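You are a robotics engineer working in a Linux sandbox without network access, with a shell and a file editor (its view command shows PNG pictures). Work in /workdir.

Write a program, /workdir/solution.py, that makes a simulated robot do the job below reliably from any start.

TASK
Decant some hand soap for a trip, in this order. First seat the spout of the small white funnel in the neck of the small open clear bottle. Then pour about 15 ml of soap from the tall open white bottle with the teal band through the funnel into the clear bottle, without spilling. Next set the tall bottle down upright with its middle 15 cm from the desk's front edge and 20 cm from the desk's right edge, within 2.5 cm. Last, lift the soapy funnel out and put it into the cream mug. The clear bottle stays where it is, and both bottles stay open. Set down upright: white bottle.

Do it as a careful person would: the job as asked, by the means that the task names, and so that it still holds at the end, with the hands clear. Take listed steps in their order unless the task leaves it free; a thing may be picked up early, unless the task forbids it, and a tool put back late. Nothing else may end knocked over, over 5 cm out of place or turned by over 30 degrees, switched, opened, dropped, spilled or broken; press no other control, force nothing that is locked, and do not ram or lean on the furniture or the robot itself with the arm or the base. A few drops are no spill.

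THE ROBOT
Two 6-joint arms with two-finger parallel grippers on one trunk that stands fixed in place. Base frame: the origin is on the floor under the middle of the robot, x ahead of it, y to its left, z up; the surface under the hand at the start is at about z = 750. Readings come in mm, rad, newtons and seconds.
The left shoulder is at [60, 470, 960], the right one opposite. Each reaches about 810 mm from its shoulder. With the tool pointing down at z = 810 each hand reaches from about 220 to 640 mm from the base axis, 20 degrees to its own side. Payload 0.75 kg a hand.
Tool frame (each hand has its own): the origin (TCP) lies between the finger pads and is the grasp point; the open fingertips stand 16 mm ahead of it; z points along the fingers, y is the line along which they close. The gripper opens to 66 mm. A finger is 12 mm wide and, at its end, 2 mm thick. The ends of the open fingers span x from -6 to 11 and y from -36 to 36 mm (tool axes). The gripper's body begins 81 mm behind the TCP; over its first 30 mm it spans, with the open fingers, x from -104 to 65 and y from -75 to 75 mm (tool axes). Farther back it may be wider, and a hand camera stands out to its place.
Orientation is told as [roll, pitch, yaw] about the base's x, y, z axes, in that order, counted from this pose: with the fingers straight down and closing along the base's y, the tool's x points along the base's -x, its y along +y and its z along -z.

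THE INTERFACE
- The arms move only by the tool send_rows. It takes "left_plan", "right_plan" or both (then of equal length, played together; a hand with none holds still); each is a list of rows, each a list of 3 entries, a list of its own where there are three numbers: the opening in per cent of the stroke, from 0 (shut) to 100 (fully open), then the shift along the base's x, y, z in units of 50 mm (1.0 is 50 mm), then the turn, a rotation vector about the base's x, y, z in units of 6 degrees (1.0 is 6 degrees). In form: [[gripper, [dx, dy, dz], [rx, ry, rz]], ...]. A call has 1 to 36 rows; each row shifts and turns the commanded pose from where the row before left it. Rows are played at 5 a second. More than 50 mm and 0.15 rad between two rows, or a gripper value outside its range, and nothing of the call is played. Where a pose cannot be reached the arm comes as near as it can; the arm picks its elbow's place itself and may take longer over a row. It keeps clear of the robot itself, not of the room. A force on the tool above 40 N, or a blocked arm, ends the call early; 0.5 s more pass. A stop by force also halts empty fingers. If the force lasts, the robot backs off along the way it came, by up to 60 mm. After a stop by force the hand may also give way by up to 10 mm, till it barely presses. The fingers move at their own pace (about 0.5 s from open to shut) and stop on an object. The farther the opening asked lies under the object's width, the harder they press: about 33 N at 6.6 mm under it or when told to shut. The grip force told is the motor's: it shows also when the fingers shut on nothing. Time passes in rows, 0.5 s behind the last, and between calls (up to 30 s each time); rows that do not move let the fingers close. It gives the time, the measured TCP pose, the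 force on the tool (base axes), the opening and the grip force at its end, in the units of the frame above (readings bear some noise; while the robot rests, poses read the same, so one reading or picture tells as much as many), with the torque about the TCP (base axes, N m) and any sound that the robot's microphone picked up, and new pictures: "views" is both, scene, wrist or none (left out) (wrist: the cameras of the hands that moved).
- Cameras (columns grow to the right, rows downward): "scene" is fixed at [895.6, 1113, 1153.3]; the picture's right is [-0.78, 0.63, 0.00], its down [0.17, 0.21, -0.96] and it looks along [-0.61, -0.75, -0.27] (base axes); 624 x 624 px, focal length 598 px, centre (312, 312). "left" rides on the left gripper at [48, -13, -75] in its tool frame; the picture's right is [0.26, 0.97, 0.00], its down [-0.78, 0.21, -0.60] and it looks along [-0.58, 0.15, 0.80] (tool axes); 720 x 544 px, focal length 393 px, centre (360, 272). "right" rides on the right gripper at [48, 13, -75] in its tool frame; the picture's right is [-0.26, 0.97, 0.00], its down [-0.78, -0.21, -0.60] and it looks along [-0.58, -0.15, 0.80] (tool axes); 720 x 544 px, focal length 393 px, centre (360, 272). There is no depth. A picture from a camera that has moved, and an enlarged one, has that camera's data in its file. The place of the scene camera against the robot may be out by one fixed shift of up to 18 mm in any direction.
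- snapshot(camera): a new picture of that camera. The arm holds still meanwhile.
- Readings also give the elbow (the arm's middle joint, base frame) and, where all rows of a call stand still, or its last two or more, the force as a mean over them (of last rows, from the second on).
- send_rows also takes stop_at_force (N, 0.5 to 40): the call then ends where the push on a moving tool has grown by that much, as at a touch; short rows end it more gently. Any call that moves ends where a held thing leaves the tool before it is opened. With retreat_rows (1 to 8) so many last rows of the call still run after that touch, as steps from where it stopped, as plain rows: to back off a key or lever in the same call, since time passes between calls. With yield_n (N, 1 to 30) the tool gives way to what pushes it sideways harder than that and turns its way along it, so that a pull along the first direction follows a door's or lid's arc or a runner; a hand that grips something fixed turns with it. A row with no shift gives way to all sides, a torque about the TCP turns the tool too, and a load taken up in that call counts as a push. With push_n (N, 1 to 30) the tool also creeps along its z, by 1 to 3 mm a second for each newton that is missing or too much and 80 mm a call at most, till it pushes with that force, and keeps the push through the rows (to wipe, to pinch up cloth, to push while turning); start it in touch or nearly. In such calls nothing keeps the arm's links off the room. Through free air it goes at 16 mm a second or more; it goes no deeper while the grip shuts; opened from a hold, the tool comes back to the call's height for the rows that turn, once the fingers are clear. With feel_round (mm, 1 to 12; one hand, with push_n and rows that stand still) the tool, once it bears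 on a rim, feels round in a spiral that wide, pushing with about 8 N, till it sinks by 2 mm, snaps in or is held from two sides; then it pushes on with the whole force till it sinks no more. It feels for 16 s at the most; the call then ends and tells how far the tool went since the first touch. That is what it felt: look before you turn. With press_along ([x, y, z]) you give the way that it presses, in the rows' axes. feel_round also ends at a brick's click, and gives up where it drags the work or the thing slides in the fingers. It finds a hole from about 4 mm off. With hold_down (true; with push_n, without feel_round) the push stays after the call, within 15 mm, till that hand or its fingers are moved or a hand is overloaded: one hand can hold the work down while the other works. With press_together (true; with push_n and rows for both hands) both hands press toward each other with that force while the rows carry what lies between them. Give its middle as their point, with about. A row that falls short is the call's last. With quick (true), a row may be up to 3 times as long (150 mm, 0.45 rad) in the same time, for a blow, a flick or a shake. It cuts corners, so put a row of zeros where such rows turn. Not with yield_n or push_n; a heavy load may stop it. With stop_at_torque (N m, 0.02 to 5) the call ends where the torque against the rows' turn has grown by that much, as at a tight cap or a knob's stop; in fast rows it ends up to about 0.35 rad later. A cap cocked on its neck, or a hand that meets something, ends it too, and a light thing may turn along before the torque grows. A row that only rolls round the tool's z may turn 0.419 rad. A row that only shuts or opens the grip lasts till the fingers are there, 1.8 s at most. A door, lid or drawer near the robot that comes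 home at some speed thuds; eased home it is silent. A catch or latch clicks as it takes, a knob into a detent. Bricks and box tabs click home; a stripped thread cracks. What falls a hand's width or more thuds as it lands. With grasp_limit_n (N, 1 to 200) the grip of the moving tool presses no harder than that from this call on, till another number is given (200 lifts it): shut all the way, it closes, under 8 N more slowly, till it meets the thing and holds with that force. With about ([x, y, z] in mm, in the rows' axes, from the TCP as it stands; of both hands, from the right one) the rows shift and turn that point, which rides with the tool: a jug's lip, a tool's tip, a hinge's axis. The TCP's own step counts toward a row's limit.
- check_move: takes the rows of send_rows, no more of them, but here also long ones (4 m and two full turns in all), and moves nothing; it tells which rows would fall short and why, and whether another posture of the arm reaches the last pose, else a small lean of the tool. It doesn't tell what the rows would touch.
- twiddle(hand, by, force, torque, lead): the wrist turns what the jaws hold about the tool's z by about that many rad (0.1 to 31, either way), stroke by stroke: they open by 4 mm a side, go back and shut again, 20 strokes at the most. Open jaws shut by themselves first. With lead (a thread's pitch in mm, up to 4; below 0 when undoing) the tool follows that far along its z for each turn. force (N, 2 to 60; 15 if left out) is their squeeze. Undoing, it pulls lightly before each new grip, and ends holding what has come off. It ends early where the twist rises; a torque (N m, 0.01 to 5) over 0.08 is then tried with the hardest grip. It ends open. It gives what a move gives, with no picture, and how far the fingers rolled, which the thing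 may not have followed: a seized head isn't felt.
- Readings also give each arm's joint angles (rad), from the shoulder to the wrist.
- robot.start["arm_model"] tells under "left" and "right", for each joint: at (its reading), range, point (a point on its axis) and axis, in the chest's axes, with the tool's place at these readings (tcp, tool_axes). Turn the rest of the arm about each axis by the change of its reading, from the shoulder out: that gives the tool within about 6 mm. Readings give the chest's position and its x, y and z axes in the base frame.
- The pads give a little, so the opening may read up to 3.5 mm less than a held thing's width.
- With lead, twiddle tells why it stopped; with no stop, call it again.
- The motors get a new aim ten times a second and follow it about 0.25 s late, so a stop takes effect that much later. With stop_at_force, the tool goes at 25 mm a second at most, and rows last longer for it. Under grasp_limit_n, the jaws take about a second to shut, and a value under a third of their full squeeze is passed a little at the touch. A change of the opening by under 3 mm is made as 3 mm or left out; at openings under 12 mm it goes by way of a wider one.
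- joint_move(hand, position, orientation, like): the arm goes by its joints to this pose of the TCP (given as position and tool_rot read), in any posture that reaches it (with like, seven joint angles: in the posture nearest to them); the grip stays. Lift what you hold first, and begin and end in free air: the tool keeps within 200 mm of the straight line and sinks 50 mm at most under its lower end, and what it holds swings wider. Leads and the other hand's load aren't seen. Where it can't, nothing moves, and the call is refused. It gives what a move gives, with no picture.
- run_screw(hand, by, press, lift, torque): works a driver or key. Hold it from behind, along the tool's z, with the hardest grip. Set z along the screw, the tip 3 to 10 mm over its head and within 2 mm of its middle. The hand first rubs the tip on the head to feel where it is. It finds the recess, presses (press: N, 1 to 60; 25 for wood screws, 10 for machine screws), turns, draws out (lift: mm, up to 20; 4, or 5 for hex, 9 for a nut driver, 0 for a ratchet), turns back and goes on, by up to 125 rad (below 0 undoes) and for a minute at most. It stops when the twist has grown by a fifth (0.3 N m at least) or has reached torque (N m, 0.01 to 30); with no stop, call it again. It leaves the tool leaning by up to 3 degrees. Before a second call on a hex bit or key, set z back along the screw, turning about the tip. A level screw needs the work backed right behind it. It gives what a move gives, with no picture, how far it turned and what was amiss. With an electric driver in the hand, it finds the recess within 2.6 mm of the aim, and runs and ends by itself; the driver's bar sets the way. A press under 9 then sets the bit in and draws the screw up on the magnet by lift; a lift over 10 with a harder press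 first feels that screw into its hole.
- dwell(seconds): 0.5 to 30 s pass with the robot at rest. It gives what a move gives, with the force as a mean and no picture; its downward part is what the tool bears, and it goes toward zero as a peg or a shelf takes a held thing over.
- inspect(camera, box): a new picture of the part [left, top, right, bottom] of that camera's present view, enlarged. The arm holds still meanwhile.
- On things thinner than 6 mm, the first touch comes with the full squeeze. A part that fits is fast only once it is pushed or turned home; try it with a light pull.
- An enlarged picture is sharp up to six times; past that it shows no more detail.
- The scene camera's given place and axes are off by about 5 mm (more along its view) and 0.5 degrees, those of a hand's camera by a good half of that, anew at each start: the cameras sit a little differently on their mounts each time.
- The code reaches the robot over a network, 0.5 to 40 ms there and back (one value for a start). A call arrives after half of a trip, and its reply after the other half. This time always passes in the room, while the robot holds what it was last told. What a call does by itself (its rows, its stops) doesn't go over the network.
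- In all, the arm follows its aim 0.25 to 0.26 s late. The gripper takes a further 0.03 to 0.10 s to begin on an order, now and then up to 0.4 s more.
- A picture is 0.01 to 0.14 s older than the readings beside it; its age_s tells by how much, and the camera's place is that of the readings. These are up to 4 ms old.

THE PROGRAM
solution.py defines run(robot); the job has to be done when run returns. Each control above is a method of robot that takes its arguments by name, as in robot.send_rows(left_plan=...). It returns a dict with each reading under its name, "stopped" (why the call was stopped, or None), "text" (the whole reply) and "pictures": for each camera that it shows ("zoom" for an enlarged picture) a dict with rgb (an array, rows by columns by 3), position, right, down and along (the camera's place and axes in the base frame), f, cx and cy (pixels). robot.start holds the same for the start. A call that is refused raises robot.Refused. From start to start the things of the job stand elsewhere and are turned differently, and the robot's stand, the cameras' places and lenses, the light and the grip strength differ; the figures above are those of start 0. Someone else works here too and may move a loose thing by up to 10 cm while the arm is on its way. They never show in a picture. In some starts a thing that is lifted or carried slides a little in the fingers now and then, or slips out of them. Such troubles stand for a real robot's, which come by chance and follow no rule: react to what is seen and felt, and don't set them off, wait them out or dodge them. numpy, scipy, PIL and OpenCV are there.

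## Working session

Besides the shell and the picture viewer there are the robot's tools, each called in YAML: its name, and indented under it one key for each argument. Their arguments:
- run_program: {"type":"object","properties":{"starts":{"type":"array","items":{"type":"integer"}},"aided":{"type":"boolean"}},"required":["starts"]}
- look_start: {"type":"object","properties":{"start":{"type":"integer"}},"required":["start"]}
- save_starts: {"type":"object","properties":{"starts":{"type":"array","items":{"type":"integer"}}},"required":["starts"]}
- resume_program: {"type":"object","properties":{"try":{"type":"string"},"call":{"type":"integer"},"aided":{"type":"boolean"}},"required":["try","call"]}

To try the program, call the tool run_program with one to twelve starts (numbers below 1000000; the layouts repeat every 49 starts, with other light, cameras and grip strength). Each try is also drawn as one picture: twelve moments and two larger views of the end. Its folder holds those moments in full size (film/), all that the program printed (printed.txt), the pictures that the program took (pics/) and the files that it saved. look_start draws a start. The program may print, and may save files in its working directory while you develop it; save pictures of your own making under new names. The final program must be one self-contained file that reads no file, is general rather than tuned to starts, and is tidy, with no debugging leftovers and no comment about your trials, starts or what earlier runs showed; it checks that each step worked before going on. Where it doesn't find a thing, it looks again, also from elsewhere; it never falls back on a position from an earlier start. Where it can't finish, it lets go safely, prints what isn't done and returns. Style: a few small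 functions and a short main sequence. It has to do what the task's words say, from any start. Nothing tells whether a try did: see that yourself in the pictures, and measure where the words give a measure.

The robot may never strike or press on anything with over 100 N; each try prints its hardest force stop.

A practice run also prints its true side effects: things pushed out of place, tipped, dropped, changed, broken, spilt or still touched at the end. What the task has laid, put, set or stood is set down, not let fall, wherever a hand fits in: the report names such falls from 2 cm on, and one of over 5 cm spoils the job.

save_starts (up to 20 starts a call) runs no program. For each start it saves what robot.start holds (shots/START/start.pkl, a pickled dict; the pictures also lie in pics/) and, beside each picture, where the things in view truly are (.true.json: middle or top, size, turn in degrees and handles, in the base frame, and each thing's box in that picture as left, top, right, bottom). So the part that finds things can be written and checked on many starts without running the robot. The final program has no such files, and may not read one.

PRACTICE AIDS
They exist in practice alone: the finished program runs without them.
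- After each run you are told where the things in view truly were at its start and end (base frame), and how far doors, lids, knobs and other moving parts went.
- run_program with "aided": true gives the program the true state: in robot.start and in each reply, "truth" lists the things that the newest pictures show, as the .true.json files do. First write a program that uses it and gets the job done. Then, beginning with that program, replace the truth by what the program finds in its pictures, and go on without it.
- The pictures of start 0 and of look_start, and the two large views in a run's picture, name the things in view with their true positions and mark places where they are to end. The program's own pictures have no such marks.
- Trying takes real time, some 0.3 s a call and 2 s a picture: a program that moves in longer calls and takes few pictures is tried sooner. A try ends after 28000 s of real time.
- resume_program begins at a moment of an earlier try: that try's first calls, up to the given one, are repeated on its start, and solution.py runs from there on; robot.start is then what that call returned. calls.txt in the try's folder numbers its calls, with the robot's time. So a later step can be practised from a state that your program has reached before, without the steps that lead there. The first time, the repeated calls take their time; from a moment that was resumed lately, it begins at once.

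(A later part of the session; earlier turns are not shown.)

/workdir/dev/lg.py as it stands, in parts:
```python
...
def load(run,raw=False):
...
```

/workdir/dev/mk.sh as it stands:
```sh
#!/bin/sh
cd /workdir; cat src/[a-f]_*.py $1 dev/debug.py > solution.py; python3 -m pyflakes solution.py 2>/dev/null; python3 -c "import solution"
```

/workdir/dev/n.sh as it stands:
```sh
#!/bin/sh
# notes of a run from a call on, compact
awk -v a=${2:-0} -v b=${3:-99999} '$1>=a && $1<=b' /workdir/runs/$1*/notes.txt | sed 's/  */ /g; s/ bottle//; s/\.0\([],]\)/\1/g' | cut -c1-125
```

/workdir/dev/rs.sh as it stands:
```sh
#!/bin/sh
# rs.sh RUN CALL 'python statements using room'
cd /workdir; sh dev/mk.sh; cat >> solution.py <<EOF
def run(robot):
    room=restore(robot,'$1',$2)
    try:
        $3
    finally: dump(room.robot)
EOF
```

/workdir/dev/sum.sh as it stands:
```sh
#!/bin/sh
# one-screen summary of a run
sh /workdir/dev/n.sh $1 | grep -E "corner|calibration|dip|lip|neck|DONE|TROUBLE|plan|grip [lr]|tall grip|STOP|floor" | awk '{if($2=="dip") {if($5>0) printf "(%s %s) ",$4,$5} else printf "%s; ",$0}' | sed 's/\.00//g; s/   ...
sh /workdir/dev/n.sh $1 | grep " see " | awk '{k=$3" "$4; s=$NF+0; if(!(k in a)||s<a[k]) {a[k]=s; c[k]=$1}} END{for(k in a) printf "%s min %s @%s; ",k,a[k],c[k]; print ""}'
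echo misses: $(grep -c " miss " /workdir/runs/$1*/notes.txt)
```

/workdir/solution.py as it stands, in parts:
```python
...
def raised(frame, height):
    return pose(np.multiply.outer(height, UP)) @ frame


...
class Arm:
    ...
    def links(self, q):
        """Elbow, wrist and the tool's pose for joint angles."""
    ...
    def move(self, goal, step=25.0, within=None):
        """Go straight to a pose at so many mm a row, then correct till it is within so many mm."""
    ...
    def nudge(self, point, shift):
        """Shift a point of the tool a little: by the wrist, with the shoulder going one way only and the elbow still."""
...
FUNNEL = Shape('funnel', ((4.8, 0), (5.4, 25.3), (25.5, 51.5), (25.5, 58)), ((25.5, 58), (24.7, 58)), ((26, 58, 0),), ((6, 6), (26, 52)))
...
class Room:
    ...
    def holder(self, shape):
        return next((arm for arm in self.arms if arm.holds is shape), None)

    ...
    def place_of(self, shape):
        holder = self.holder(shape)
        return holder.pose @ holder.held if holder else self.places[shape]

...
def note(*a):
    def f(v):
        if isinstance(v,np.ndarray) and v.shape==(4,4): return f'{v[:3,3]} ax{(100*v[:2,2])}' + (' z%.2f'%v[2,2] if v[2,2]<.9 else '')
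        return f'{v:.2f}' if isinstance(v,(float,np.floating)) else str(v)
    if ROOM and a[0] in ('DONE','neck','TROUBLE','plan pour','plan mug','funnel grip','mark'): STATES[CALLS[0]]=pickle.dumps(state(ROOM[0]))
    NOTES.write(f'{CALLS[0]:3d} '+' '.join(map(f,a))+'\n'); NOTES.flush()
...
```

run_program:
  starts: [50,52,53,57,59,66,70,73,77,81,86,90]
  aided: true

```text
start 50: the program ran to its end; ended at 458 s after 291 calls; force stops 0; side effects: travel tipped; spilled 4 ml or g; travel was pushed out of place; something was spilt; picture: runs/048_start50/film.png
truly, at the start (base frame, mm): small funnel middle [372.0, 129.0, 779.0], turned 49.0 degrees; travel spray bottle middle [437.0, -39.0, 789.0], turned -177.0 degrees; soap refill bottle middle [356.0, -108.0, 840.0], turned 47.0 degrees; desk front top [270.0, 280.0, 750.0], turned -90.0 degrees; mug middle [369.0, 252.0, 797.0], turned -177.0 degrees; refill cap middle [450.0, -230.0, 759.0], turned -90.0 degrees; clear sprayer hood middle [570.0, 1.0, 836.0], turned -90.0 degrees; sprayer button middle [570.0, 1.0, 837.0], slid to -0.0 (shut 0.0, open 4.0); sprayer top middle [570.0, 1.0, 790.0], turned -90.0 degrees; hand soap pump middle [676.0, -186.0, 937.0], slid to -0.0 (shut 0.0, open 13.0); hand soap bottle collar middle [684.0, -193.0, 836.0], turned -132.0 degrees; pointed cap middle [677.0, -65.0, 841.0], turned -90.0 degrees; round cap middle [683.0, -99.0, 829.0], turned -82.0 degrees; hand soap bottle middle [684.0, -193.0, 828.0], turned -132.0 degrees; saline bottle middle [677.0, -65.0, 787.0], turned -90.0 degrees; cooling lotion bottle middle [683.0, -99.0, 788.0], turned -82.0 degrees
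truly, at the end (base frame, mm): small funnel middle [385.0, 258.0, 775.0], turned -18.0 degrees; travel spray bottle middle [455.0, -107.0, 764.0], turned -165.0 degrees; soap refill bottle middle [296.0, -150.0, 840.0], turned 50.0 degrees; desk front top [270.0, 280.0, 750.0], turned -90.0 degrees; mug middle [369.0, 252.0, 797.0], turned -177.0 degrees; refill cap middle [450.0, -230.0, 759.0], turned -90.0 degrees
truly, parts that move: sprayer button slides from 0 (shut) to 4 (open) mm: -0 at the start, -0 to -0 on the way, -0 at the end; hand soap pump slides from 0 (shut) to 13 (open) mm: -0 at the start, -0 to -0 on the way, -0 at the end
done, 16 ml poured

start 52: the program ran to its end; ended at 490 s after 289 calls; force stops 0; side effects: travel tipped; spilled 4 ml or g; travel was pushed out of place; something was spilt; picture: runs/048_start52/film.png
truly, at the start (base frame, mm): small funnel middle [432.0, 57.0, 779.0], turned 1.0 degrees; travel spray bottle middle [496.0, -21.0, 789.0], turned 145.0 degrees; soap refill bottle middle [425.0, -87.0, 840.0], turned 92.0 degrees; desk front top [320.0, 280.0, 750.0], turned -90.0 degrees; mug middle [352.0, 178.0, 797.0], turned -112.0 degrees; refill cap middle [500.0, -230.0, 759.0], turned -90.0 degrees; clear sprayer hood middle [620.0, 1.0, 836.0], turned -90.0 degrees; sprayer button middle [620.0, 1.0, 837.0], slid to -0.0 (shut 0.0, open 4.0); sprayer top middle [620.0, 1.0, 790.0], turned -90.0 degrees; hand soap pump middle [726.0, -186.0, 937.0], slid to -0.0 (shut 0.0, open 13.0); hand soap bottle collar middle [734.0, -193.0, 836.0], turned -132.0 degrees; pointed cap middle [727.0, -65.0, 841.0], turned -90.0 degrees; crumpled tissue middle [622.0, 319.0, 757.0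], its own corners [[555.0, 332.0, 760.0], [608.0, 255.0, 758.0], [688.0, 299.0, 756.0], [653.0, 386.0, 755.0]], 74% lying open; round cap middle [733.0, -99.0, 829.0], turned -82.0 degrees
truly, at the end (base frame, mm): small funnel middle [355.0, 200.0, 776.0], turned -86.0 degrees; travel spray bottle middle [509.0, -88.0, 764.0], turned -167.0 degrees; soap refill bottle middle [335.0, -152.0, 840.0], turned 97.0 degrees; desk front top [320.0, 280.0, 750.0], turned -90.0 degrees; mug middle [352.0, 178.0, 797.0], turned -112.0 degrees; refill cap middle [500.0, -230.0, 759.0], turned -90.0 degrees
truly, parts that move: sprayer button slides from 0 (shut) to 4 (open) mm: -0 at the start, -0 to -0 on the way, -0 at the end; hand soap pump slides from 0 (shut) to 13 (open) mm: -0 at the start, -0 to -0 on the way, -0 at the end; right desk drawer slides from 0 (shut) to 350 (open) mm: 0 at the start, 0 to 0 on the way, 0 at the end
pour: stopped in row 6 (right hand): the held thing left the tool; the commanded pose is now the measured one
done, 15 ml poured

start 53: the program ran to its end; ended at 1514 s after 748 calls; force stops 1, the hardest at 46 N; side effects: none; picture: runs/048_start53/film.png
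truly, at the start (base frame, mm): small funnel middle [444.0, 113.0, 779.0], turned -52.0 degrees; travel spray bottle middle [501.0, -80.0, 789.0], turned 125.0 degrees; soap refill bottle middle [404.0, -135.0, 840.0], turned 29.0 degrees; desk front top [320.0, 230.0, 750.0], turned -90.0 degrees; mug middle [307.0, 81.0, 797.0], turned -93.0 degrees; refill cap middle [500.0, -280.0, 759.0], turned -90.0 degrees; clear sprayer hood middle [620.0, -49.0, 836.0], turned -90.0 degrees; sprayer button middle [620.0, -49.0, 837.0], slid to -0.0 (shut 0.0, open 4.0); sprayer top middle [620.0, -50.0, 790.0], turned -90.0 degrees
truly, at the end (base frame, mm): travel spray bottle middle [501.0, -80.0, 789.0], turned 125.0 degrees; soap refill bottle middle [329.0, -207.0, 840.0], turned 37.0 degrees; desk front top [320.0, 230.0, 750.0], turned -90.0 degrees; mug middle [307.0, 81.0, 797.0], turned -93.0 degrees; refill cap middle [500.0, -280.0, 759.0], turned -90.0 degrees
truly, parts that move: sprayer button slides from 0 (shut) to 4 (open) mm: -0 at the start, -0 to -0 on the way, -0 at the end; right desk drawer slides from 0 (shut) to 350 (open) mm: 0 at the start, 0 to 0 on the way, 0 at the end; hand soap pump slides from 0 (shut) to 13 (open) mm: -0 at the start, -0 to -0 on the way, -0 at the end
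pour: the tall bottle has slid in the fingers
pour: stopped in row 5 (right hand): the held thing left the tool; the commanded pose is now the measured one
stow_funnel: the funnel is not in the mug
stow_funnel: the fingers missed the funnel
stow_funnel: the fingers missed the funnel
stow_funnel: stopped in row 1 (right hand): the force on the tool passed its limit at 46 N (the readings are from after the stop); the commanded pose is now the measured one
stow_funnel: the fingers missed the funnel
stow_funnel: the funnel is out of reach
stow_funnel: the fingers missed the funnel
stow_funnel: the fingers missed the funnel
not done: stow_funnel

start 57: the program ran to its end; ended at 491 s after 300 calls; force stops 0; side effects: none; picture: runs/048_start57/film.png
truly, at the start (base frame, mm): small funnel middle [425.0, 14.0, 779.0], turned 57.0 degrees; travel spray bottle middle [492.0, -100.0, 789.0], turned 86.0 degrees; soap refill bottle middle [389.0, -206.0, 840.0], turned -133.0 degrees; desk front top [320.0, 180.0, 750.0], turned -90.0 degrees; mug middle [398.0, 211.0, 797.0], turned 93.0 degrees; refill cap middle [500.0, -330.0, 759.0], turned -90.0 degrees; hand soap pump middle [726.0, -286.0, 937.0], slid to -0.0 (shut 0.0, open 13.0); clear sprayer hood middle [620.0, -99.0, 836.0], turned -90.0 degrees; sprayer button middle [620.0, -99.0, 837.0], slid to -0.0 (shut 0.0, open 4.0); sprayer top middle [620.0, -100.0, 790.0], turned -90.0 degrees; hand soap bottle collar middle [734.0, -293.0, 836.0], turned -132.0 degrees; crumpled tissue middle [622.0, 219.0, 757.0], its own corners [[555.0, 232.0, 760.0], [608.0, 155.0, 758.0], [688.0, 199.0, 756.0], [653.0, 286.0, 755.0]], 74% lying open; pointed cap middle [726.0, -165.0, 841.0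], turned -90.0 degrees; round cap middle [733.0, -200.0, 829.0], turned -82.0 degrees; hand soap bottle middle [734.0, -293.0, 828.0], turned -132.0 degrees
truly, at the end (base frame, mm): small funnel middle [394.0, 195.0, 775.0], turned 47.0 degrees; travel spray bottle middle [492.0, -100.0, 789.0], turned 87.0 degrees; soap refill bottle middle [363.0, -254.0, 840.0], turned -141.0 degrees; desk front top [320.0, 180.0, 750.0], turned -90.0 degrees; mug middle [398.0, 211.0, 797.0], turned 93.0 degrees; refill cap middle [500.0, -330.0, 759.0], turned -90.0 degrees
truly, parts that move: hand soap pump slides from 0 (shut) to 13 (open) mm: -0 at the start, -0 to -0 on the way, -0 at the end; sprayer button slides from 0 (shut) to 4 (open) mm: -0 at the start, -0 to -0 on the way, -0 at the end; right desk drawer slides from 0 (shut) to 350 (open) mm: 0 at the start, 0 to 0 on the way, 0 at the end
pour: stopped in row 7 (right hand): the held thing left the tool; the commanded pose is now the measured one
done, 15 ml poured

start 59: the program ran to its end; ended at 409 s after 278 calls; force stops 0; side effects: none; picture: runs/048_start59/film.png
truly, at the start (base frame, mm): small funnel middle [412.0, 137.0, 779.0], turned -3.0 degrees; travel spray bottle middle [540.0, -6.0, 789.0], turned 10.0 degrees; soap refill bottle middle [437.0, -153.0, 840.0], turned 170.0 degrees; desk front top [370.0, 230.0, 750.0], turned -90.0 degrees; mug middle [291.0, 226.0, 797.0], turned -115.0 degrees; refill cap middle [550.0, -280.0, 759.0], turned -90.0 degrees; clear sprayer hood middle [670.0, -49.0, 836.0], turned -90.0 degrees; sprayer button middle [670.0, -49.0, 837.0], slid to -0.0 (shut 0.0, open 4.0); sprayer top middle [670.0, -50.0,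 790.0], turned -90.0 degrees
truly, at the end (base frame, mm): small funnel middle [292.0, 242.0, 776.0], turned -82.0 degrees; travel spray bottle middle [540.0, -6.0, 789.0], turned 10.0 degrees; soap refill bottle middle [404.0, -206.0, 840.0], turned 164.0 degrees; desk front top [370.0, 230.0, 750.0], turned -90.0 degrees; mug middle [290.0, 227.0, 797.0], turned -115.0 degrees
truly, parts that move: sprayer button slides from 0 (shut) to 4 (open) mm: -0 at the start, -0 to -0 on the way, -0 at the end; right desk drawer slides from 0 (shut) to 350 (open) mm: 0 at the start, 0 to 0 on the way, 0 at the end; hand soap pump slides from 0 (shut) to 13 (open) mm: -0 at the start, -0 to -0 on the way, -0 at the end
done, 15 ml poured

start 66: the program ran to its end; ended at 675 s after 418 calls; force stops 0; side effects: none; picture: runs/048_start66/film.png
truly, at the start (base frame, mm): small funnel middle [438.0, 73.0, 779.0], turned 93.0 degrees; travel spray bottle middle [504.0, -105.0, 789.0], turned -136.0 degrees; soap refill bottle middle [400.0, -200.0, 840.0], turned -90.0 degrees; desk front top [320.0, 180.0, 750.0], turned -90.0 degrees; mug middle [317.0, 287.0, 797.0], turned -77.0 degrees; clear sprayer hood middle [620.0, -99.0, 836.0], turned -90.0 degrees; sprayer button middle [620.0, -99.0, 837.0], slid to -0.0 (shut 0.0, open 4.0); refill cap middle [500.0, -330.0, 759.0], turned -90.0 degrees; sprayer top middle [620.0, -99.0, 790.0], turned -90.0 degrees; right desk drawer middle [390.0, -103.0, 649.0], slid to 0.0 (shut 0.0, open 350.0); hand soap pump middle [726.0, -286.0, 937.0], slid to -0.0 (shut 0.0, open 13.0)
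truly, at the end (base frame, mm): small funnel middle [309.0, 309.0, 775.0], turned 49.0 degrees; travel spray bottle middle [504.0, -104.0, 789.0], turned -134.0 degrees; soap refill bottle middle [337.0, -251.0, 840.0], turned -96.0 degrees; mug middle [316.0, 286.0, 797.0], turned -76.0 degrees; refill cap middle [500.0, -330.0, 759.0], turned -90.0 degrees
truly, parts that move: sprayer button slides from 0 (shut) to 4 (open) mm: -0 at the start, -0 to -0 on the way, -0 at the end; right desk drawer slides from 0 (shut) to 350 (open) mm: 0 at the start, 0 to 0 on the way, 0 at the end; hand soap pump slides from 0 (shut) to 13 (open) mm: -0 at the start, -0 to -0 on the way, -0 at the end; left desk drawer slides from 0 (shut) to 350 (open) mm: 0 at the start, 0 to 0 on the way, 0 at the end
pour: the tall bottle has slid in the fingers
pour: the tall bottle has slid in the fingers
done, 15 ml poured

start 70: the program ran to its end; ended at 453 s after 315 calls; force stops 0; side effects: none; picture: runs/048_start70/film.png
truly, at the start (base frame, mm): small funnel middle [476.0, 54.0, 779.0], turned 172.0 degrees; travel spray bottle middle [578.0, -137.0, 789.0], turned -58.0 degrees; soap refill bottle middle [474.0, -216.0, 840.0], turned -88.0 degrees; desk front top [370.0, 180.0, 750.0], turned -90.0 degrees; mug middle [277.0, 203.0, 797.0], turned -90.0 degrees; refill cap middle [550.0, -330.0, 759.0], turned -90.0 degrees
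truly, at the end (base frame, mm): small funnel middle [279.0, 226.0, 775.0], turned 147.0 degrees; travel spray bottle middle [577.0, -138.0, 789.0], turned -55.0 degrees; soap refill bottle middle [396.0, -253.0, 840.0], turned -96.0 degrees; desk front top [370.0, 180.0, 750.0], turned -90.0 degrees; mug middle [277.0, 203.0, 797.0], turned -90.0 degrees; refill cap middle [550.0, -330.0, 759.0], turned -90.0 degrees
truly, parts that move: sprayer button slides from 0 (shut) to 4 (open) mm: -0 at the start, -0 to -0 on the way, -0 at the end; right desk drawer slides from 0 (shut) to 350 (open) mm: 0 at the start, 0 to 0 on the way, 0 at the end; hand soap pump slides from 0 (shut) to 13 (open) mm: -0 at the start, -0 to -0 on the way, -0 at the end
done, 16 ml poured

start 73: the program ran to its end; ended at 524 s after 328 calls; force stops 0; side effects: none; picture: runs/048_start73/film.png
truly, at the start (base frame, mm): small funnel middle [379.0, 20.0, 779.0], turned -39.0 degrees; travel spray bottle middle [498.0, -59.0, 789.0], turned 121.0 degrees; soap refill bottle middle [401.0, -210.0, 840.0], turned -80.0 degrees; desk front top [320.0, 180.0, 750.0], turned -90.0 degrees; mug middle [412.0, 268.0, 797.0], turned -161.0 degrees; crumpled tissue middle [622.0, 219.0, 757.0], its own corners [[555.0, 232.0, 760.0], [608.0, 155.0, 758.0], [688.0, 199.0, 756.0], [653.0, 286.0, 755.0]], 74% lying open; clear sprayer hood middle [620.0, -99.0, 836.0], turned -90.0 degrees; sprayer button middle [620.0, -99.0, 837.0], slid to -0.0 (shut 0.0, open 4.0); sprayer top middle [620.0, -100.0, 790.0], turned -90.0 degrees; refill cap middle [500.0, -330.0, 759.0], turned -90.0 degrees
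truly, at the end (base frame, mm): small funnel middle [428.0, 280.0, 774.0], turned 6.0 degrees; travel spray bottle middle [498.0, -59.0, 789.0], turned 121.0 degrees; soap refill bottle middle [337.0, -252.0, 840.0], turned -87.0 degrees; desk front top [320.0, 180.0, 750.0], turned -90.0 degrees; mug middle [414.0, 269.0, 797.0], turned -160.0 degrees; refill cap middle [500.0, -330.0, 759.0], turned -90.0 degrees
truly, parts that move: sprayer button slides from 0 (shut) to 4 (open) mm: -0 at the start, -0 to -0 on the way, -0 at the end; hand soap pump slides from 0 (shut) to 13 (open) mm: -0 at the start, -0 to -0 on the way, -0 at the end; right desk drawer slides from 0 (shut) to 350 (open) mm: 0 at the start, 0 to 0 on the way, 0 at the end; laptop lid turns from 0 (shut) to 135 (open) degrees: -0 at the start, -0 to -0 on the way, -0 at the end
pour: the tall bottle has slid in the fingers
done, 15 ml poured

start 77: the program ran to its end; ended at 401 s after 262 calls; force stops 0; side effects: none; picture: runs/048_start77/film.png
truly, at the start (base frame, mm): small funnel middle [440.0, 105.0, 779.0], turned 43.0 degrees; travel spray bottle middle [541.0, -33.0, 789.0], turned -101.0 degrees; soap refill bottle middle [442.0, -144.0, 840.0], turned 131.0 degrees; desk front top [370.0, 230.0, 750.0], turned -90.0 degrees; mug middle [433.0, 332.0, 797.0], turned 8.0 degrees
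truly, at the end (base frame, mm): small funnel middle [412.0, 335.0, 775.0], turned 9.0 degrees; travel spray bottle middle [544.0, -37.0, 789.0], turned -98.0 degrees; soap refill bottle middle [385.0, -204.0, 840.0], turned 131.0 degrees; desk front top [370.0, 230.0, 750.0], turned -90.0 degrees; mug middle [433.0, 332.0, 797.0], turned 8.0 degrees
truly, parts that move: right desk drawer slides from 0 (shut) to 350 (open) mm: 0 at the start, 0 to 0 on the way, 0 at the end; sprayer button slides from 0 (shut) to 4 (open) mm: -0 at the start, -0 to -0 on the way, -0 at the end; hand soap pump slides from 0 (shut) to 13 (open) mm: -0 at the start, -0 to -0 on the way, -0 at the end
done, 15 ml poured

start 81: the program ran to its end; ended at 546 s after 391 calls; force stops 0; side effects: none; picture: runs/048_start81/film.png
truly, at the start (base frame, mm): small funnel middle [470.0, 69.0, 779.0], turned -3.0 degrees; travel spray bottle middle [572.0, -88.0, 789.0], turned -35.0 degrees; soap refill bottle middle [475.0, -152.0, 840.0], turned -28.0 degrees; mug middle [379.0, 230.0, 797.0], turned 26.0 degrees; refill cap middle [550.0, -280.0, 759.0], turned -90.0 degrees; clear sprayer hood middle [670.0, -49.0, 836.0], turned -90.0 degrees; sprayer button middle [670.0, -49.0, 837.0], slid to -0.0 (shut 0.0, open 4.0); sprayer top middle [670.0, -50.0, 790.0], turned -90.0 degrees; right desk drawer middle [440.0, -53.0, 649.0], slid to 0.0 (shut 0.0, open 350.0); hand soap pump middle [776.0, -236.0, 937.0], slid to -0.0 (shut 0.0, open 13.0)
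truly, at the end (base frame, mm): small funnel middle [358.0, 228.0, 775.0], turned -79.0 degrees; travel spray bottle middle [572.0, -88.0, 789.0], turned -34.0 degrees; soap refill bottle middle [385.0, -203.0, 840.0], turned -18.0 degrees; desk front top [370.0, 230.0, 750.0], turned -90.0 degrees; mug middle [378.0, 232.0, 797.0], turned 25.0 degrees
truly, parts that move: sprayer button slides from 0 (shut) to 4 (open) mm: -0 at the start, -0 to -0 on the way, -0 at the end; right desk drawer slides from 0 (shut) to 350 (open) mm: 0 at the start, 0 to 0 on the way, 0 at the end; hand soap pump slides from 0 (shut) to 13 (open) mm: -0 at the start, -0 to -0 on the way, -0 at the end; left desk drawer slides from 0 (shut) to 350 (open) mm: 0 at the start, 0 to 0 on the way, 0 at the end
done, 15 ml poured

start 86: the program ran to its end; ended at 707 s after 429 calls; force stops 0; side effects: none; picture: runs/048_start86/film.png
truly, at the start (base frame, mm): small funnel middle [443.0, 100.0, 779.0], turned 26.0 degrees; travel spray bottle middle [535.0, 41.0, 789.0], turned -90.0 degrees; soap refill bottle middle [439.0, -92.0, 840.0], turned -43.0 degrees; desk front top [370.0, 280.0, 750.0], turned -90.0 degrees; mug middle [326.0, 324.0, 797.0], turned -111.0 degrees; crumpled tissue middle [672.0, 319.0, 757.0], its own corners [[605.0, 332.0, 760.0], [658.0, 255.0, 758.0], [738.0, 299.0, 756.0], [703.0, 386.0, 755.0]], 74% lying open; clear sprayer hood middle [670.0, 1.0, 836.0], turned -90.0 degrees; sprayer button middle [670.0, 1.0, 837.0], slid to -0.0 (shut 0.0, open 4.0); sprayer top middle [670.0, 1.0, 790.0], turned -90.0 degrees; refill cap middle [550.0, -230.0, 759.0], turned -90.0 degrees
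truly, at the end (base frame, mm): small funnel middle [326.0, 341.0, 775.0], turned -96.0 degrees; travel spray bottle middle [535.0, 42.0, 789.0], turned -90.0 degrees; soap refill bottle middle [386.0, -149.0, 840.0], turned -39.0 degrees; desk front top [370.0, 280.0, 750.0], turned -90.0 degrees; mug middle [324.0, 322.0, 797.0], turned -113.0 degrees
truly, parts that move: sprayer button slides from 0 (shut) to 4 (open) mm: -0 at the start, -0 to -0 on the way, -0 at the end; right desk drawer slides from 0 (shut) to 350 (open) mm: 0 at the start, 0 to 0 on the way, 0 at the end; hand soap pump slides from 0 (shut) to 13 (open) mm: -0 at the start, -0 to -0 on the way, -0 at the end
pour: the tall bottle has slid in the fingers
pour: the tall bottle has slid in the fingers
done, 15 ml poured

start 90: the program ran to its end; ended at 615 s after 416 calls; force stops 0; side effects: none; picture: runs/048_start90/film.png
truly, at the start (base frame, mm): small funnel middle [485.0, 178.0, 779.0], turned 32.0 degrees; travel spray bottle middle [562.0, 1.0, 789.0], turned 156.0 degrees; soap refill bottle middle [469.0, -150.0, 840.0], turned -56.0 degrees; desk front top [370.0, 230.0, 750.0], turned -90.0 degrees; mug middle [424.0, 345.0, 797.0], turned 73.0 degrees; crumpled tissue middle [672.0, 269.0, 757.0], its own corners [[605.0, 282.0, 760.0], [658.0, 205.0, 758.0], [738.0, 249.0, 756.0], [703.0, 336.0, 755.0]], 74% lying open; clear sprayer hood middle [670.0, -49.0, 836.0], turned -90.0 degrees; sprayer button middle [670.0, -49.0, 837.0], slid to -0.0 (shut 0.0, open 4.0); refill cap middle [550.0, -280.0, 759.0], turned -90.0 degrees
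truly, at the end (base frame, mm): small funnel middle [413.0, 326.0, 775.0], turned 41.0 degrees; travel spray bottle middle [562.0, 2.0, 789.0], turned 155.0 degrees; soap refill bottle middle [412.0, -204.0, 840.0], turned -62.0 degrees; desk front top [370.0, 230.0, 750.0], turned -90.0 degrees; mug middle [424.0, 344.0, 797.0], turned 72.0 degrees
truly, parts that move: sprayer button slides from 0 (shut) to 4 (open) mm: -0 at the start, -0 to -0 on the way, -0 at the end; right desk drawer slides from 0 (shut) to 350 (open) mm: 0 at the start, 0 to 0 on the way, 0 at the end; hand soap pump slides from 0 (shut) to 13 (open) mm: -0 at the start, -0 to -0 on the way, -0 at the end; left desk drawer slides from 0 (shut) to 350 (open) mm: 0 at the start, 0 to 0 on the way, 0 at the end
pour: stopped in row 7 (right hand): the held thing left the tool; the commanded pose is now the measured one
done, 15 ml poured
```

```bash
cd /workdir; for s in 50 52; do echo "== $s"; sh dev/sum.sh 048_start$s; c=$(grep "DONE pour" runs/048_start$s/notes.txt | awk '{print $1}'); sh dev/n.sh 048_start$s $((c-4)) $((c+40)) | grep -E "true|DONE|grip|plan" | head -30; done
```

```text
== 50
 30 calibration 0.90 [ 0.3 0.2 -0. 0.3 -2.2 1.4] [-0.4 0.1 0. 0.3 -0.2 -1.8]; 33 corner 148 -352 0.64 0.69; 33 funnel grip left 20 40 20.98; 65 neck [439.7 -41.3 748.6] ax[0.6 0.2] 0.44 [0.7 0.7 0.1]; 110 neck [440.4 -41.8 748.6] ax[ 0.3 -0.6] 0.42 [ 1.1 2. -0.1]; 137 DONE seat_funnel; 138 tall grip 10 25; 153 plan pour 90 19.61; 164 lip [ 1.4 -14.6 53.2] [ -0.9 16.8 -11.6] 62.88 0.56; 167 lip [-0.4 2.3 42.1] [ 0.9 -0.1 -0.6] 62.44 0.51; (82.03 4.76) (81.91 2.31) (82.53 3.12) (82.70 3.67) (82.37 2.31) 223 DONE pour; 237 DONE set_down; 237 funnel grip left 30 35 24.87; 254 plan mug -60 15 19.14 20;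 289 mug floor 0.60; 289 DONE stow_funnel; 
right clear min 0.45 @136; left clear min 0.45 @156; right mug min 0.37 @276; left funnel min 0.56 @248; right funnel min 0.47 @106; right tall min 0.42 @226; left mug min 0.58 @288; 
misses: 26
220 grip [ 4.8 -0.1 6.6]
221 true tall [435, -131, 904] 82
223 true tall [447, -121, 884] 5
223 DONE pour
224 true tall [447, -122, 885] 5
225 true tall [295, -150, 873] 0
227 true tall [295, -152, 861] 1
228 true tall [295, -150, 840] 0
229 true tall [296, -150, 840] 0
237 DONE set_down
237 funnel grip left 30.00 35.00 24.87
251 true funnel [438, -42, 832] 1
252 true funnel [438, -42, 832] 0
253 true funnel [439, -43, 873] 1
253 true clear [440, -46, 827] 5
254 plan mug -60.00 15.00 19.14 20.00
255 true funnel [383, 259, 913] 19
255 true clear [455, -107, 764] 91
256 true funnel [381, 260, 913] 19
259 true funnel [381, 261, 913] 19
260 true funnel [380, 261, 889] 21
261 true funnel [380, 258, 896] 19
262 true funnel [381, 257, 889] 20
263 true funnel [383, 257, 896] 19
== 52
 30 calibration 2.73 [-0. -0.1 -0.1 -0.5 -0. 1.2] [ 1.9 -0.1 -0.1 -4.4 -0.5 2.5]; 33 corner 186 -352 0.65 0.79; 33 funnel grip left 10 45 19.50; 63 neck [494.3 -17.4 752. ] ax[ 1.3 -0.8] 0.38 [ 0.1 3.1 -1.4]; 82 DONE seat_funnel; 83 tall grip 10 25; 98 plan pour 95 12.33; 103 STOPPED stopped in row 6 (right hand): the held thing left the tool; the commanded pose is now the measured one; 103 TROUBLE pour stopped in row 6 (right hand): the held thing left the tool; the commanded pose is now the measured one; 135 tall grip 10 25; 155 plan pour 90 20.48; 168 lip [-0.5 -9.8 48.2] [ 0.9 11.9 -6.8] 64.59 0.55; 171 lip [ 0.1 2.3 40.9] [ 0.3 -0.2 0.5] 64.56 0.46; (84.75 4.89) (84.85 2.85) (85.50 3.40) (85.84 3.40) 227 DONE pour; 242 DONE set_down; 242 funnel grip left -50 40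 24.34; 258 plan mug -50 20 18.99 20; 287 mug floor 0.63; 287 DONE stow_funnel; 
right clear min 0.48 @81; left clear min 0.48 @101; right mug min 0.38 @275; left funnel min 0.53 @42; right funnel min 0.47 @267; right tall min 0.44 @230; left mug min 0.49 @286; 
misses: 6
224 grip [ 5.3 -0.2 6.3]
225 true funnel [496, -21, 831] 1
225 true tall [497, -114, 909] 87
227 true tall [507, -106, 894] 7
227 DONE pour
229 true tall [336, -150, 874] 1
231 true tall [333, -154, 854] 1
232 true tall [335, -153, 854] 1
233 true tall [335, -152, 840] 1
234 true tall [335, -152, 840] 0
242 DONE set_down
242 funnel grip left -50.00 40.00 24.34
255 true funnel [496, -21, 831] 2
256 true funnel [497, -21, 831] 2
257 true funnel [497, -21, 868] 2
257 true clear [500, -21, 821] 5
258 plan mug -50.00 20.00 18.99 20.00
259 true funnel [358, 200, 912] 18
259 true clear [509, -88, 764] 91
260 true funnel [356, 201, 911] 18
264 true funnel [350, 207, 886] 20
265 true funnel [352, 202, 892] 19
267 true funnel [352, 201, 893] 19
```

```bash
cd /workdir; sh dev/n.sh 048_start50 237 256; sh dev/n.sh 048_start52 242 260; ls runs/048_start50/film; grep -n "" runs/048_start50/calls.txt | sed -n '246,256p' | cut -c1-150
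```

```text
237 DONE set_down
237 funnel grip left 30.00 35.00 24.87
240 see left funnel [441.3 -45. 803. ] ax[0.5 1.3] 0.65
242 see left funnel [440.9 -43.8 802.7] ax[0.9 0.6] 0.60
244 see left funnel [441.1 -43.9 802.9] ax[0.8 0.6] 0.59
246 see left funnel [441.5 -44.4 802.1] ax[0.8 0.6] 0.58
248 see left funnel [441.3 -44.1 802. ] ax[0.9 0.5] 0.56
251 true funnel [438, -42, 832] 1
252 true funnel [438, -42, 832] 0
252 shut 50.20 [35. 0.1 55.4] ax[-57.2 -0.3] z-0.82
253 true funnel [439, -43, 873] 1
253 true clear [440, -46, 827] 5
254 see left funnel [444.5 -48.5 842.9] ax[-0.1 3. ] 0.66
254 plan mug -60.00 15.00 19.14 20.00
255 true funnel [383, 259, 913] 19
255 true clear [455, -107, 764] 91
255 viewpoint right 80.00 35.00 250.00 19.00 12.92 9.00
256 true funnel [381, 260, 913] 19
242 DONE set_down
242 funnel grip left -50.00 40.00 24.34
245 see left funnel [497.3 -19.4 804.5] ax[-1.5 -1.5] 0.58
247 see left funnel [497.2 -16.4 805.2] ax[-0.8 -2.3] 0.58
249 see left funnel [497.5 -16.8 804.7] ax[-0.8 -2.3] 0.58
251 see left funnel [497.2 -17. 804.4] ax[-0.7 -2.4] 0.56
253 see left funnel [497.7 -17.4 803.9] ax[-0.6 -2.4] 0.53
255 true funnel [496, -21, 831] 2
256 true funnel [497, -21, 831] 2
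256 shut 50.60 [38.9 0.5 52.8] ax[-64.2 -0.3] z-0.77
257 true funnel [497, -21, 868] 2
257 true clear [500, -21, 821] 5
258 see left funnel [500.3 -18.9 840.9] ax[-1.5 -1.6] 0.59
258 plan mug -50.00 20.00 18.99 20.00
259 true funnel [358, 200, 912] 18
259 true clear [509, -88, 764] 91
259 viewpoint right 90.00 35.00 250.00 19.00 22.92 14.02
260 true funnel [356, 201, 911] 18
00_0s.png
01_20s.png
02_53s.png
03_90s.png
04_108s.png
05_143s.png
06_170s.png
07_218s.png
08_268s.png
09_319s.png
10_404s.png
11_458s.png
246:246 399.1 s inspect
247:247 400.4 s send_rows
248:248 400.4 s inspect
249:249 401.5 s send_rows
250:250 402.3 s send_rows
251:251 404.3 s send_rows
252:252 405.5 s send_rows
253:253 407.8 s send_rows
254:254 407.9 s inspect
255:255 411.9 s send_rows
256:256 417.0 s send_rows
```

View /workdir/runs/048_start50/film.png

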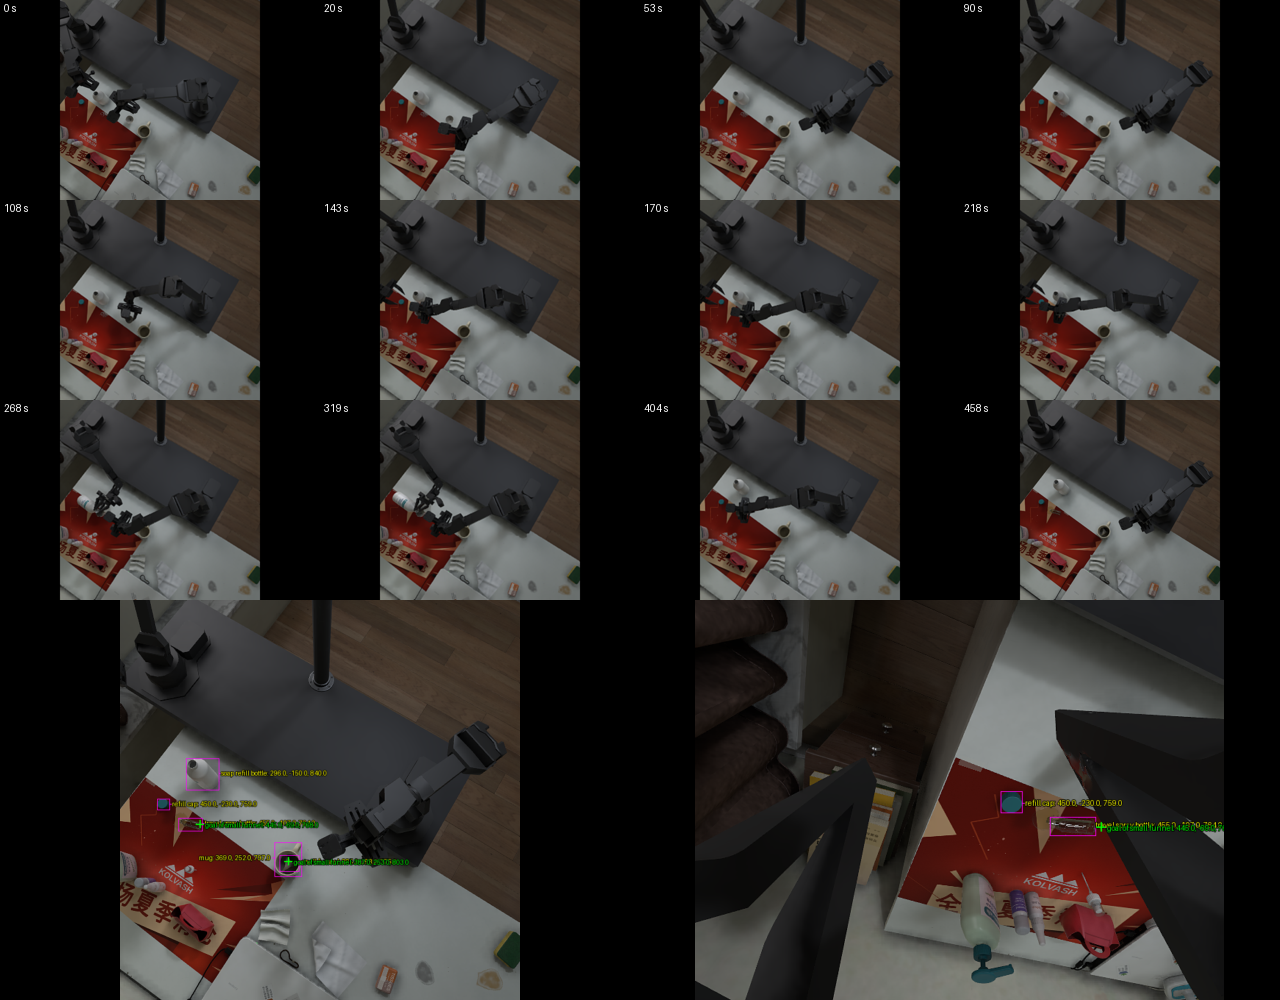

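```bash
cd /workdir; cat > dev/x_lift.py <<'E'

def back_to(room,run,call):
    for arm in room.arms:
        p=[p for p in pickle.load(open(f'/workdir/runs/{run}/plays.pkl','rb')) if p['call']<=call and p['hand']==arm.hand][-1]
        arm.q=arm.arrived=p['q']; arm.aim=p['aim']; arm.slack=p['slack']; arm.pose=arm.links(arm.q)[2]
    CALLS[0]=call
def experiment(room):
    back_to(room,'048_start50',252)
    arm=room.holder(FUNNEL); home=arm.pose; tip=lambda: room.place_of(FUNNEL)[:3,3]; t0=tip()
    def report(k):
        note('trial',k,tip()-t0,TRUTH['travel spray bottle'],TRUTH['small funnel'])
    for k in 'AAAAAABBBBBBCCCCCCAAAABBBBCCCC':
        if k=='A': arm.move(raised(arm.pose,15),5)
        if k=='C': arm.move(raised(arm.pose,15),1)
        if k=='B':
            for _ in range(3): arm.nudge(tip(),np.r_[0.65*(t0-tip())[:2],5])
        report(k)
        arm.move(home,2,within=1.5); report('   home')
E
sh dev/rs.sh 048_start50 254 'experiment(room)'; cat dev/x_lift.py >> solution.py; python3 -c "import solution"
```

```text
(no output)
```

resume_program:
  try: "048_start50"
  call: 252
  aided: true

```text
start 50: the program ran to its end; ended at 568 s after 101 calls; force stops 0; side effects: funnel is still touched; picture: runs/049_start50/film.png
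truly, at the start (base frame, mm): small funnel middle [372.0, 129.0, 779.0], turned 49.0 degrees; travel spray bottle middle [437.0, -39.0, 789.0], turned -177.0 degrees; soap refill bottle middle [356.0, -108.0, 840.0], turned 47.0 degrees; desk front top [270.0, 280.0, 750.0], turned -90.0 degrees; mug middle [369.0, 252.0, 797.0], turned -177.0 degrees; refill cap middle [450.0, -230.0, 759.0], turned -90.0 degrees; clear sprayer hood middle [570.0, 1.0, 836.0], turned -90.0 degrees; sprayer button middle [570.0, 1.0, 837.0], slid to -0.0 (shut 0.0, open 4.0); sprayer top middle [570.0, 1.0, 790.0], turned -90.0 degrees; hand soap pump middle [676.0, -186.0, 937.0], slid to -0.0 (shut 0.0, open 13.0); hand soap bottle collar middle [684.0, -193.0, 836.0], turned -132.0 degrees; pointed cap middle [677.0, -65.0, 841.0], turned -90.0 degrees; round cap middle [683.0, -99.0, 829.0], turned -82.0 degrees; hand soap bottle middle [684.0, -193.0, 828.0], turned -132.0 degrees; saline bottle middle [677.0, -65.0, 787.0], turned -90.0 degrees; cooling lotion bottle middle [683.0, -99.0, 788.0], turned -82.0 degrees
truly, at the end (base frame, mm): small funnel middle [439.0, -41.0, 832.0], turned -30.0 degrees; travel spray bottle middle [440.0, -42.0, 790.0], turned -175.0 degrees; soap refill bottle middle [296.0, -150.0, 840.0], turned 50.0 degrees; desk front top [270.0, 280.0, 750.0], turned -90.0 degrees; mug middle [369.0, 252.0, 797.0], turned -177.0 degrees; clear sprayer hood middle [570.0, 1.0, 836.0], turned -90.0 degrees; sprayer button middle [570.0, 1.0, 837.0], slid to -0.0 (shut 0.0, open 4.0); sprayer top middle [570.0, 1.0, 790.0], turned -90.0 degrees; refill cap middle [450.0, -230.0, 759.0], turned -90.0 degrees; pointed cap middle [677.0, -65.0,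 841.0], turned -90.0 degrees; saline bottle middle [677.0, -65.0, 787.0], turned -90.0 degrees; round cap middle [683.0, -99.0, 829.0], turned -82.0 degrees; cooling lotion bottle middle [683.0, -99.0, 788.0], turned -82.0 degrees; hand soap pump middle [676.0, -186.0, 937.0], slid to -0.0 (shut 0.0, open 13.0); hand soap bottle collar middle [684.0, -193.0, 836.0], turned -132.0 degrees; hand soap bottle middle [684.0, -193.0, 828.0], turned -132.0 degrees
truly, parts that move: sprayer button slides from 0 (shut) to 4 (open) mm: -0 at the start, -0 to -0 on the way, -0 at the end; hand soap pump slides from 0 (shut) to 13 (open) mm: -0 at the start, -0 to -0 on the way, -0 at the end
```

```bash
cd /workdir; grep trial runs/049_start50/notes.txt | sed 's/\.0\([],]\)/\1/g' | cut -c1-110
```

```text
253 trial A [ 0.2 -0.5 14.7] ([440, -45, 802], 5) ([439, -42, 847], 1)
255 trial    home [ 0.  -0.7 -0.3] ([440, -46, 790], 4) ([439, -43, 832], 2)
256 trial A [ 1.6  0.2 14.1] ([441, -46, 790], 4) ([441, -42, 846], 2)
257 trial    home [-0.6  0.3  0.8] ([440, -45, 790], 5) ([439, -42, 833], 3)
258 trial A [-0.8 -0.4 14.9] ([440, -45, 790], 3) ([438, -43, 847], 3)
259 trial    home [-1.7  0.6  0. ] ([438, -43, 790], 1) ([438, -42, 832], 2)
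260 trial A [ 2.1 -1.3 19.5] ([440, -44, 790], 2) ([441, -43, 851], 3)
262 trial    home [-0.8  0.7 -0.5] ([439, -43, 790], 2) ([438, -42, 831], 2)
263 trial A [-1.1 -0.2 10.4] ([439, -43, 789], 0) ([438, -43, 842], 2)
264 trial    home [-1.5  0.5  1. ] ([438, -43, 790], 1) ([438, -42, 833], 2)
265 trial A [ 0.5  0.3 15. ] ([439, -43, 789], 0) ([439, -42, 847], 2)
267 trial    home [-0.3  0.4 -0.3] ([439, -43, 789], 1) ([439, -42, 832], 2)
270 trial B [ 0.3  0.  13.4] ([439, -43, 789], 0) ([439, -42, 846], 3)
272 trial    home [-0.9 -0.2 -0.2] ([439, -43, 789], 1) ([438, -42, 832], 3)
275 trial B [ 0.6 -0.1 13.7] ([439, -43, 789], 0) ([440, -42, 846], 3)
277 trial    home [-0.8 -0.4 -0.6] ([439, -43, 789], 1) ([439, -42, 831], 3)
280 trial B [ 1.9  0.4 12.8] ([440, -43, 790], 1) ([441, -42, 845], 3)
282 trial    home [-0.8  0.1 -0.6] ([439, -43, 789], 1) ([438, -42, 831], 2)
285 trial B [ 1.8 -0.1 13.9] ([440, -43, 790], 1) ([440, -42, 846], 3)
287 trial    home [-0.3  0.4 -0.4] ([439, -43, 789], 1) ([439, -42, 832], 2)
290 trial B [-0.6  0.8 14.8] ([440, -43, 789], 1) ([438, -42, 847], 3)
291 trial    home [-0.9  0.8 -0.4] ([439, -43, 790], 2) ([438, -41, 832], 3)
294 trial B [-1.4  1.4 10.2] ([439, -43, 790], 2) ([438, -41, 842], 3)
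297 trial    home [-1.1 -0.  -0.5] ([439, -43, 790], 2) ([438, -42, 832], 2)
298 trial C [-0.5 -0.2 12.8] ([439, -43, 789], 0) ([439, -42, 845], 2)
300 trial    home [-0.1 -0.9 -0.8] ([439, -43, 789], 0) ([439, -43, 831], 3)
301 trial C [ 0.5 -0.1 12. ] ([440, -44, 789], 1) ([439, -42, 844], 2)
302 trial    home [-1.1  1.4  0.3] ([439, -43, 790], 2) ([438, -41, 832], 2)
303 trial C [-0.3  1.1 15.3] ([440, -42, 789], 0) ([439, -41, 847], 2)
304 trial    home [0.2 0.  1.2] ([439, -42, 789], 0) ([439, -42, 833], 2)
305 trial C [ 1.1 -0.4 13.8] ([440, -42, 789], 1) ([440, -43, 846], 2)
307 trial    home [-0.7  0.5 -1. ] ([439, -42, 789], 1) ([438, -42, 831], 2)
308 trial C [ 0.2 -1.1 13.9] ([440, -43, 789], 1) ([439, -43, 846], 3)
309 trial    home [-1.2  0.5  0.3] ([439, -42, 789], 1) ([438, -42, 832], 2)
310 trial C [-0.6  1.  12.9] ([439, -42, 789], 0) ([438, -41, 845], 2)
311 trial    home [-1.   0.7  0.3] ([439, -42, 789], 1) ([438, -41, 832], 2)
312 trial A [-0.4  1.  14.4] ([439, -42, 789], 0) ([439, -41, 847], 2)
314 trial    home [ 0.  -0.2  1. ] ([440, -42, 789], 0) ([439, -42, 833], 2)
315 trial A [-0.1  1.1 13. ] ([439, -42, 789], 0) ([439, -41, 845], 2)
317 trial    home [-0.2 -0.4 -0.7] ([439, -42, 789], 0) ([439, -43, 831], 2)
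318 trial A [-0.9 -0.4 13. ] ([439, -43, 789], 1) ([438, -43, 845], 2)
320 trial    home [ 0.7 -0.2  0.2] ([440, -42, 789], 0) ([440, -42, 832], 2)
321 trial A [ 0.8  1.3 13.7] ([440, -42, 789], 0) ([440, -41, 846], 2)
323 trial    home [-0.  -0.2  1.2] ([439, -42, 789], 0) ([439, -42, 833], 2)
326 trial B [-0.3  0.9 11.3] ([439, -42, 789], 0) ([438, -41, 843], 2)
328 trial    home [ 0.3 -1.4  1. ] ([440, -44, 789], 1) ([439, -43, 833], 3)
331 trial B [ 0.2 -2.6 19.8] ([441, -46, 789], 1) ([439, -44, 852], 3)
334 trial    home [ 1.  -0.   0.3] ([441, -44, 790], 2) ([440, -42, 832], 3)
337 trial B [-0.5 -1.3 12.1] ([440, -45, 790], 1) ([438, -44, 844], 3)
339 trial    home [ 1.   0.5 -0.5] ([440, -43, 790], 2) ([440, -42, 831], 3)
342 trial B [-1.1 -1.5 13.2] ([440, -45, 790], 1) ([438, -44, 845], 3)
343 trial    home [-0.1  1.2 -0.2] ([440, -43, 790], 2) ([439, -41, 832], 3)
344 trial C [ 1.2  2.3 13.5] ([441, -43, 790], 2) ([440, -40, 846], 3)
346 trial    home [ 0.7 -0.7  0.8] ([440, -44, 789], 1) ([440, -43, 833], 3)
347 trial C [ 0.  -0.1 13.8] ([440, -44, 789], 1) ([439, -42, 846], 3)
348 trial    home [-1.2 -0.9  0.3] ([440, -44, 790], 2) ([438, -43, 832], 3)
349 trial C [ 1.   0.9 12.6] ([440, -43, 789], 0) ([440, -41, 845], 3)
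351 trial    home [-0.6  0.8 -0.6] ([440, -42, 790], 1) ([439, -42, 831], 3)
352 trial C [-0.7  0.2 12.7] ([440, -43, 789], 1) ([438, -43, 845], 3)
353 trial    home [-0.6  0.9  0.2] ([440, -42, 790], 1) ([439, -41, 832], 3)
```

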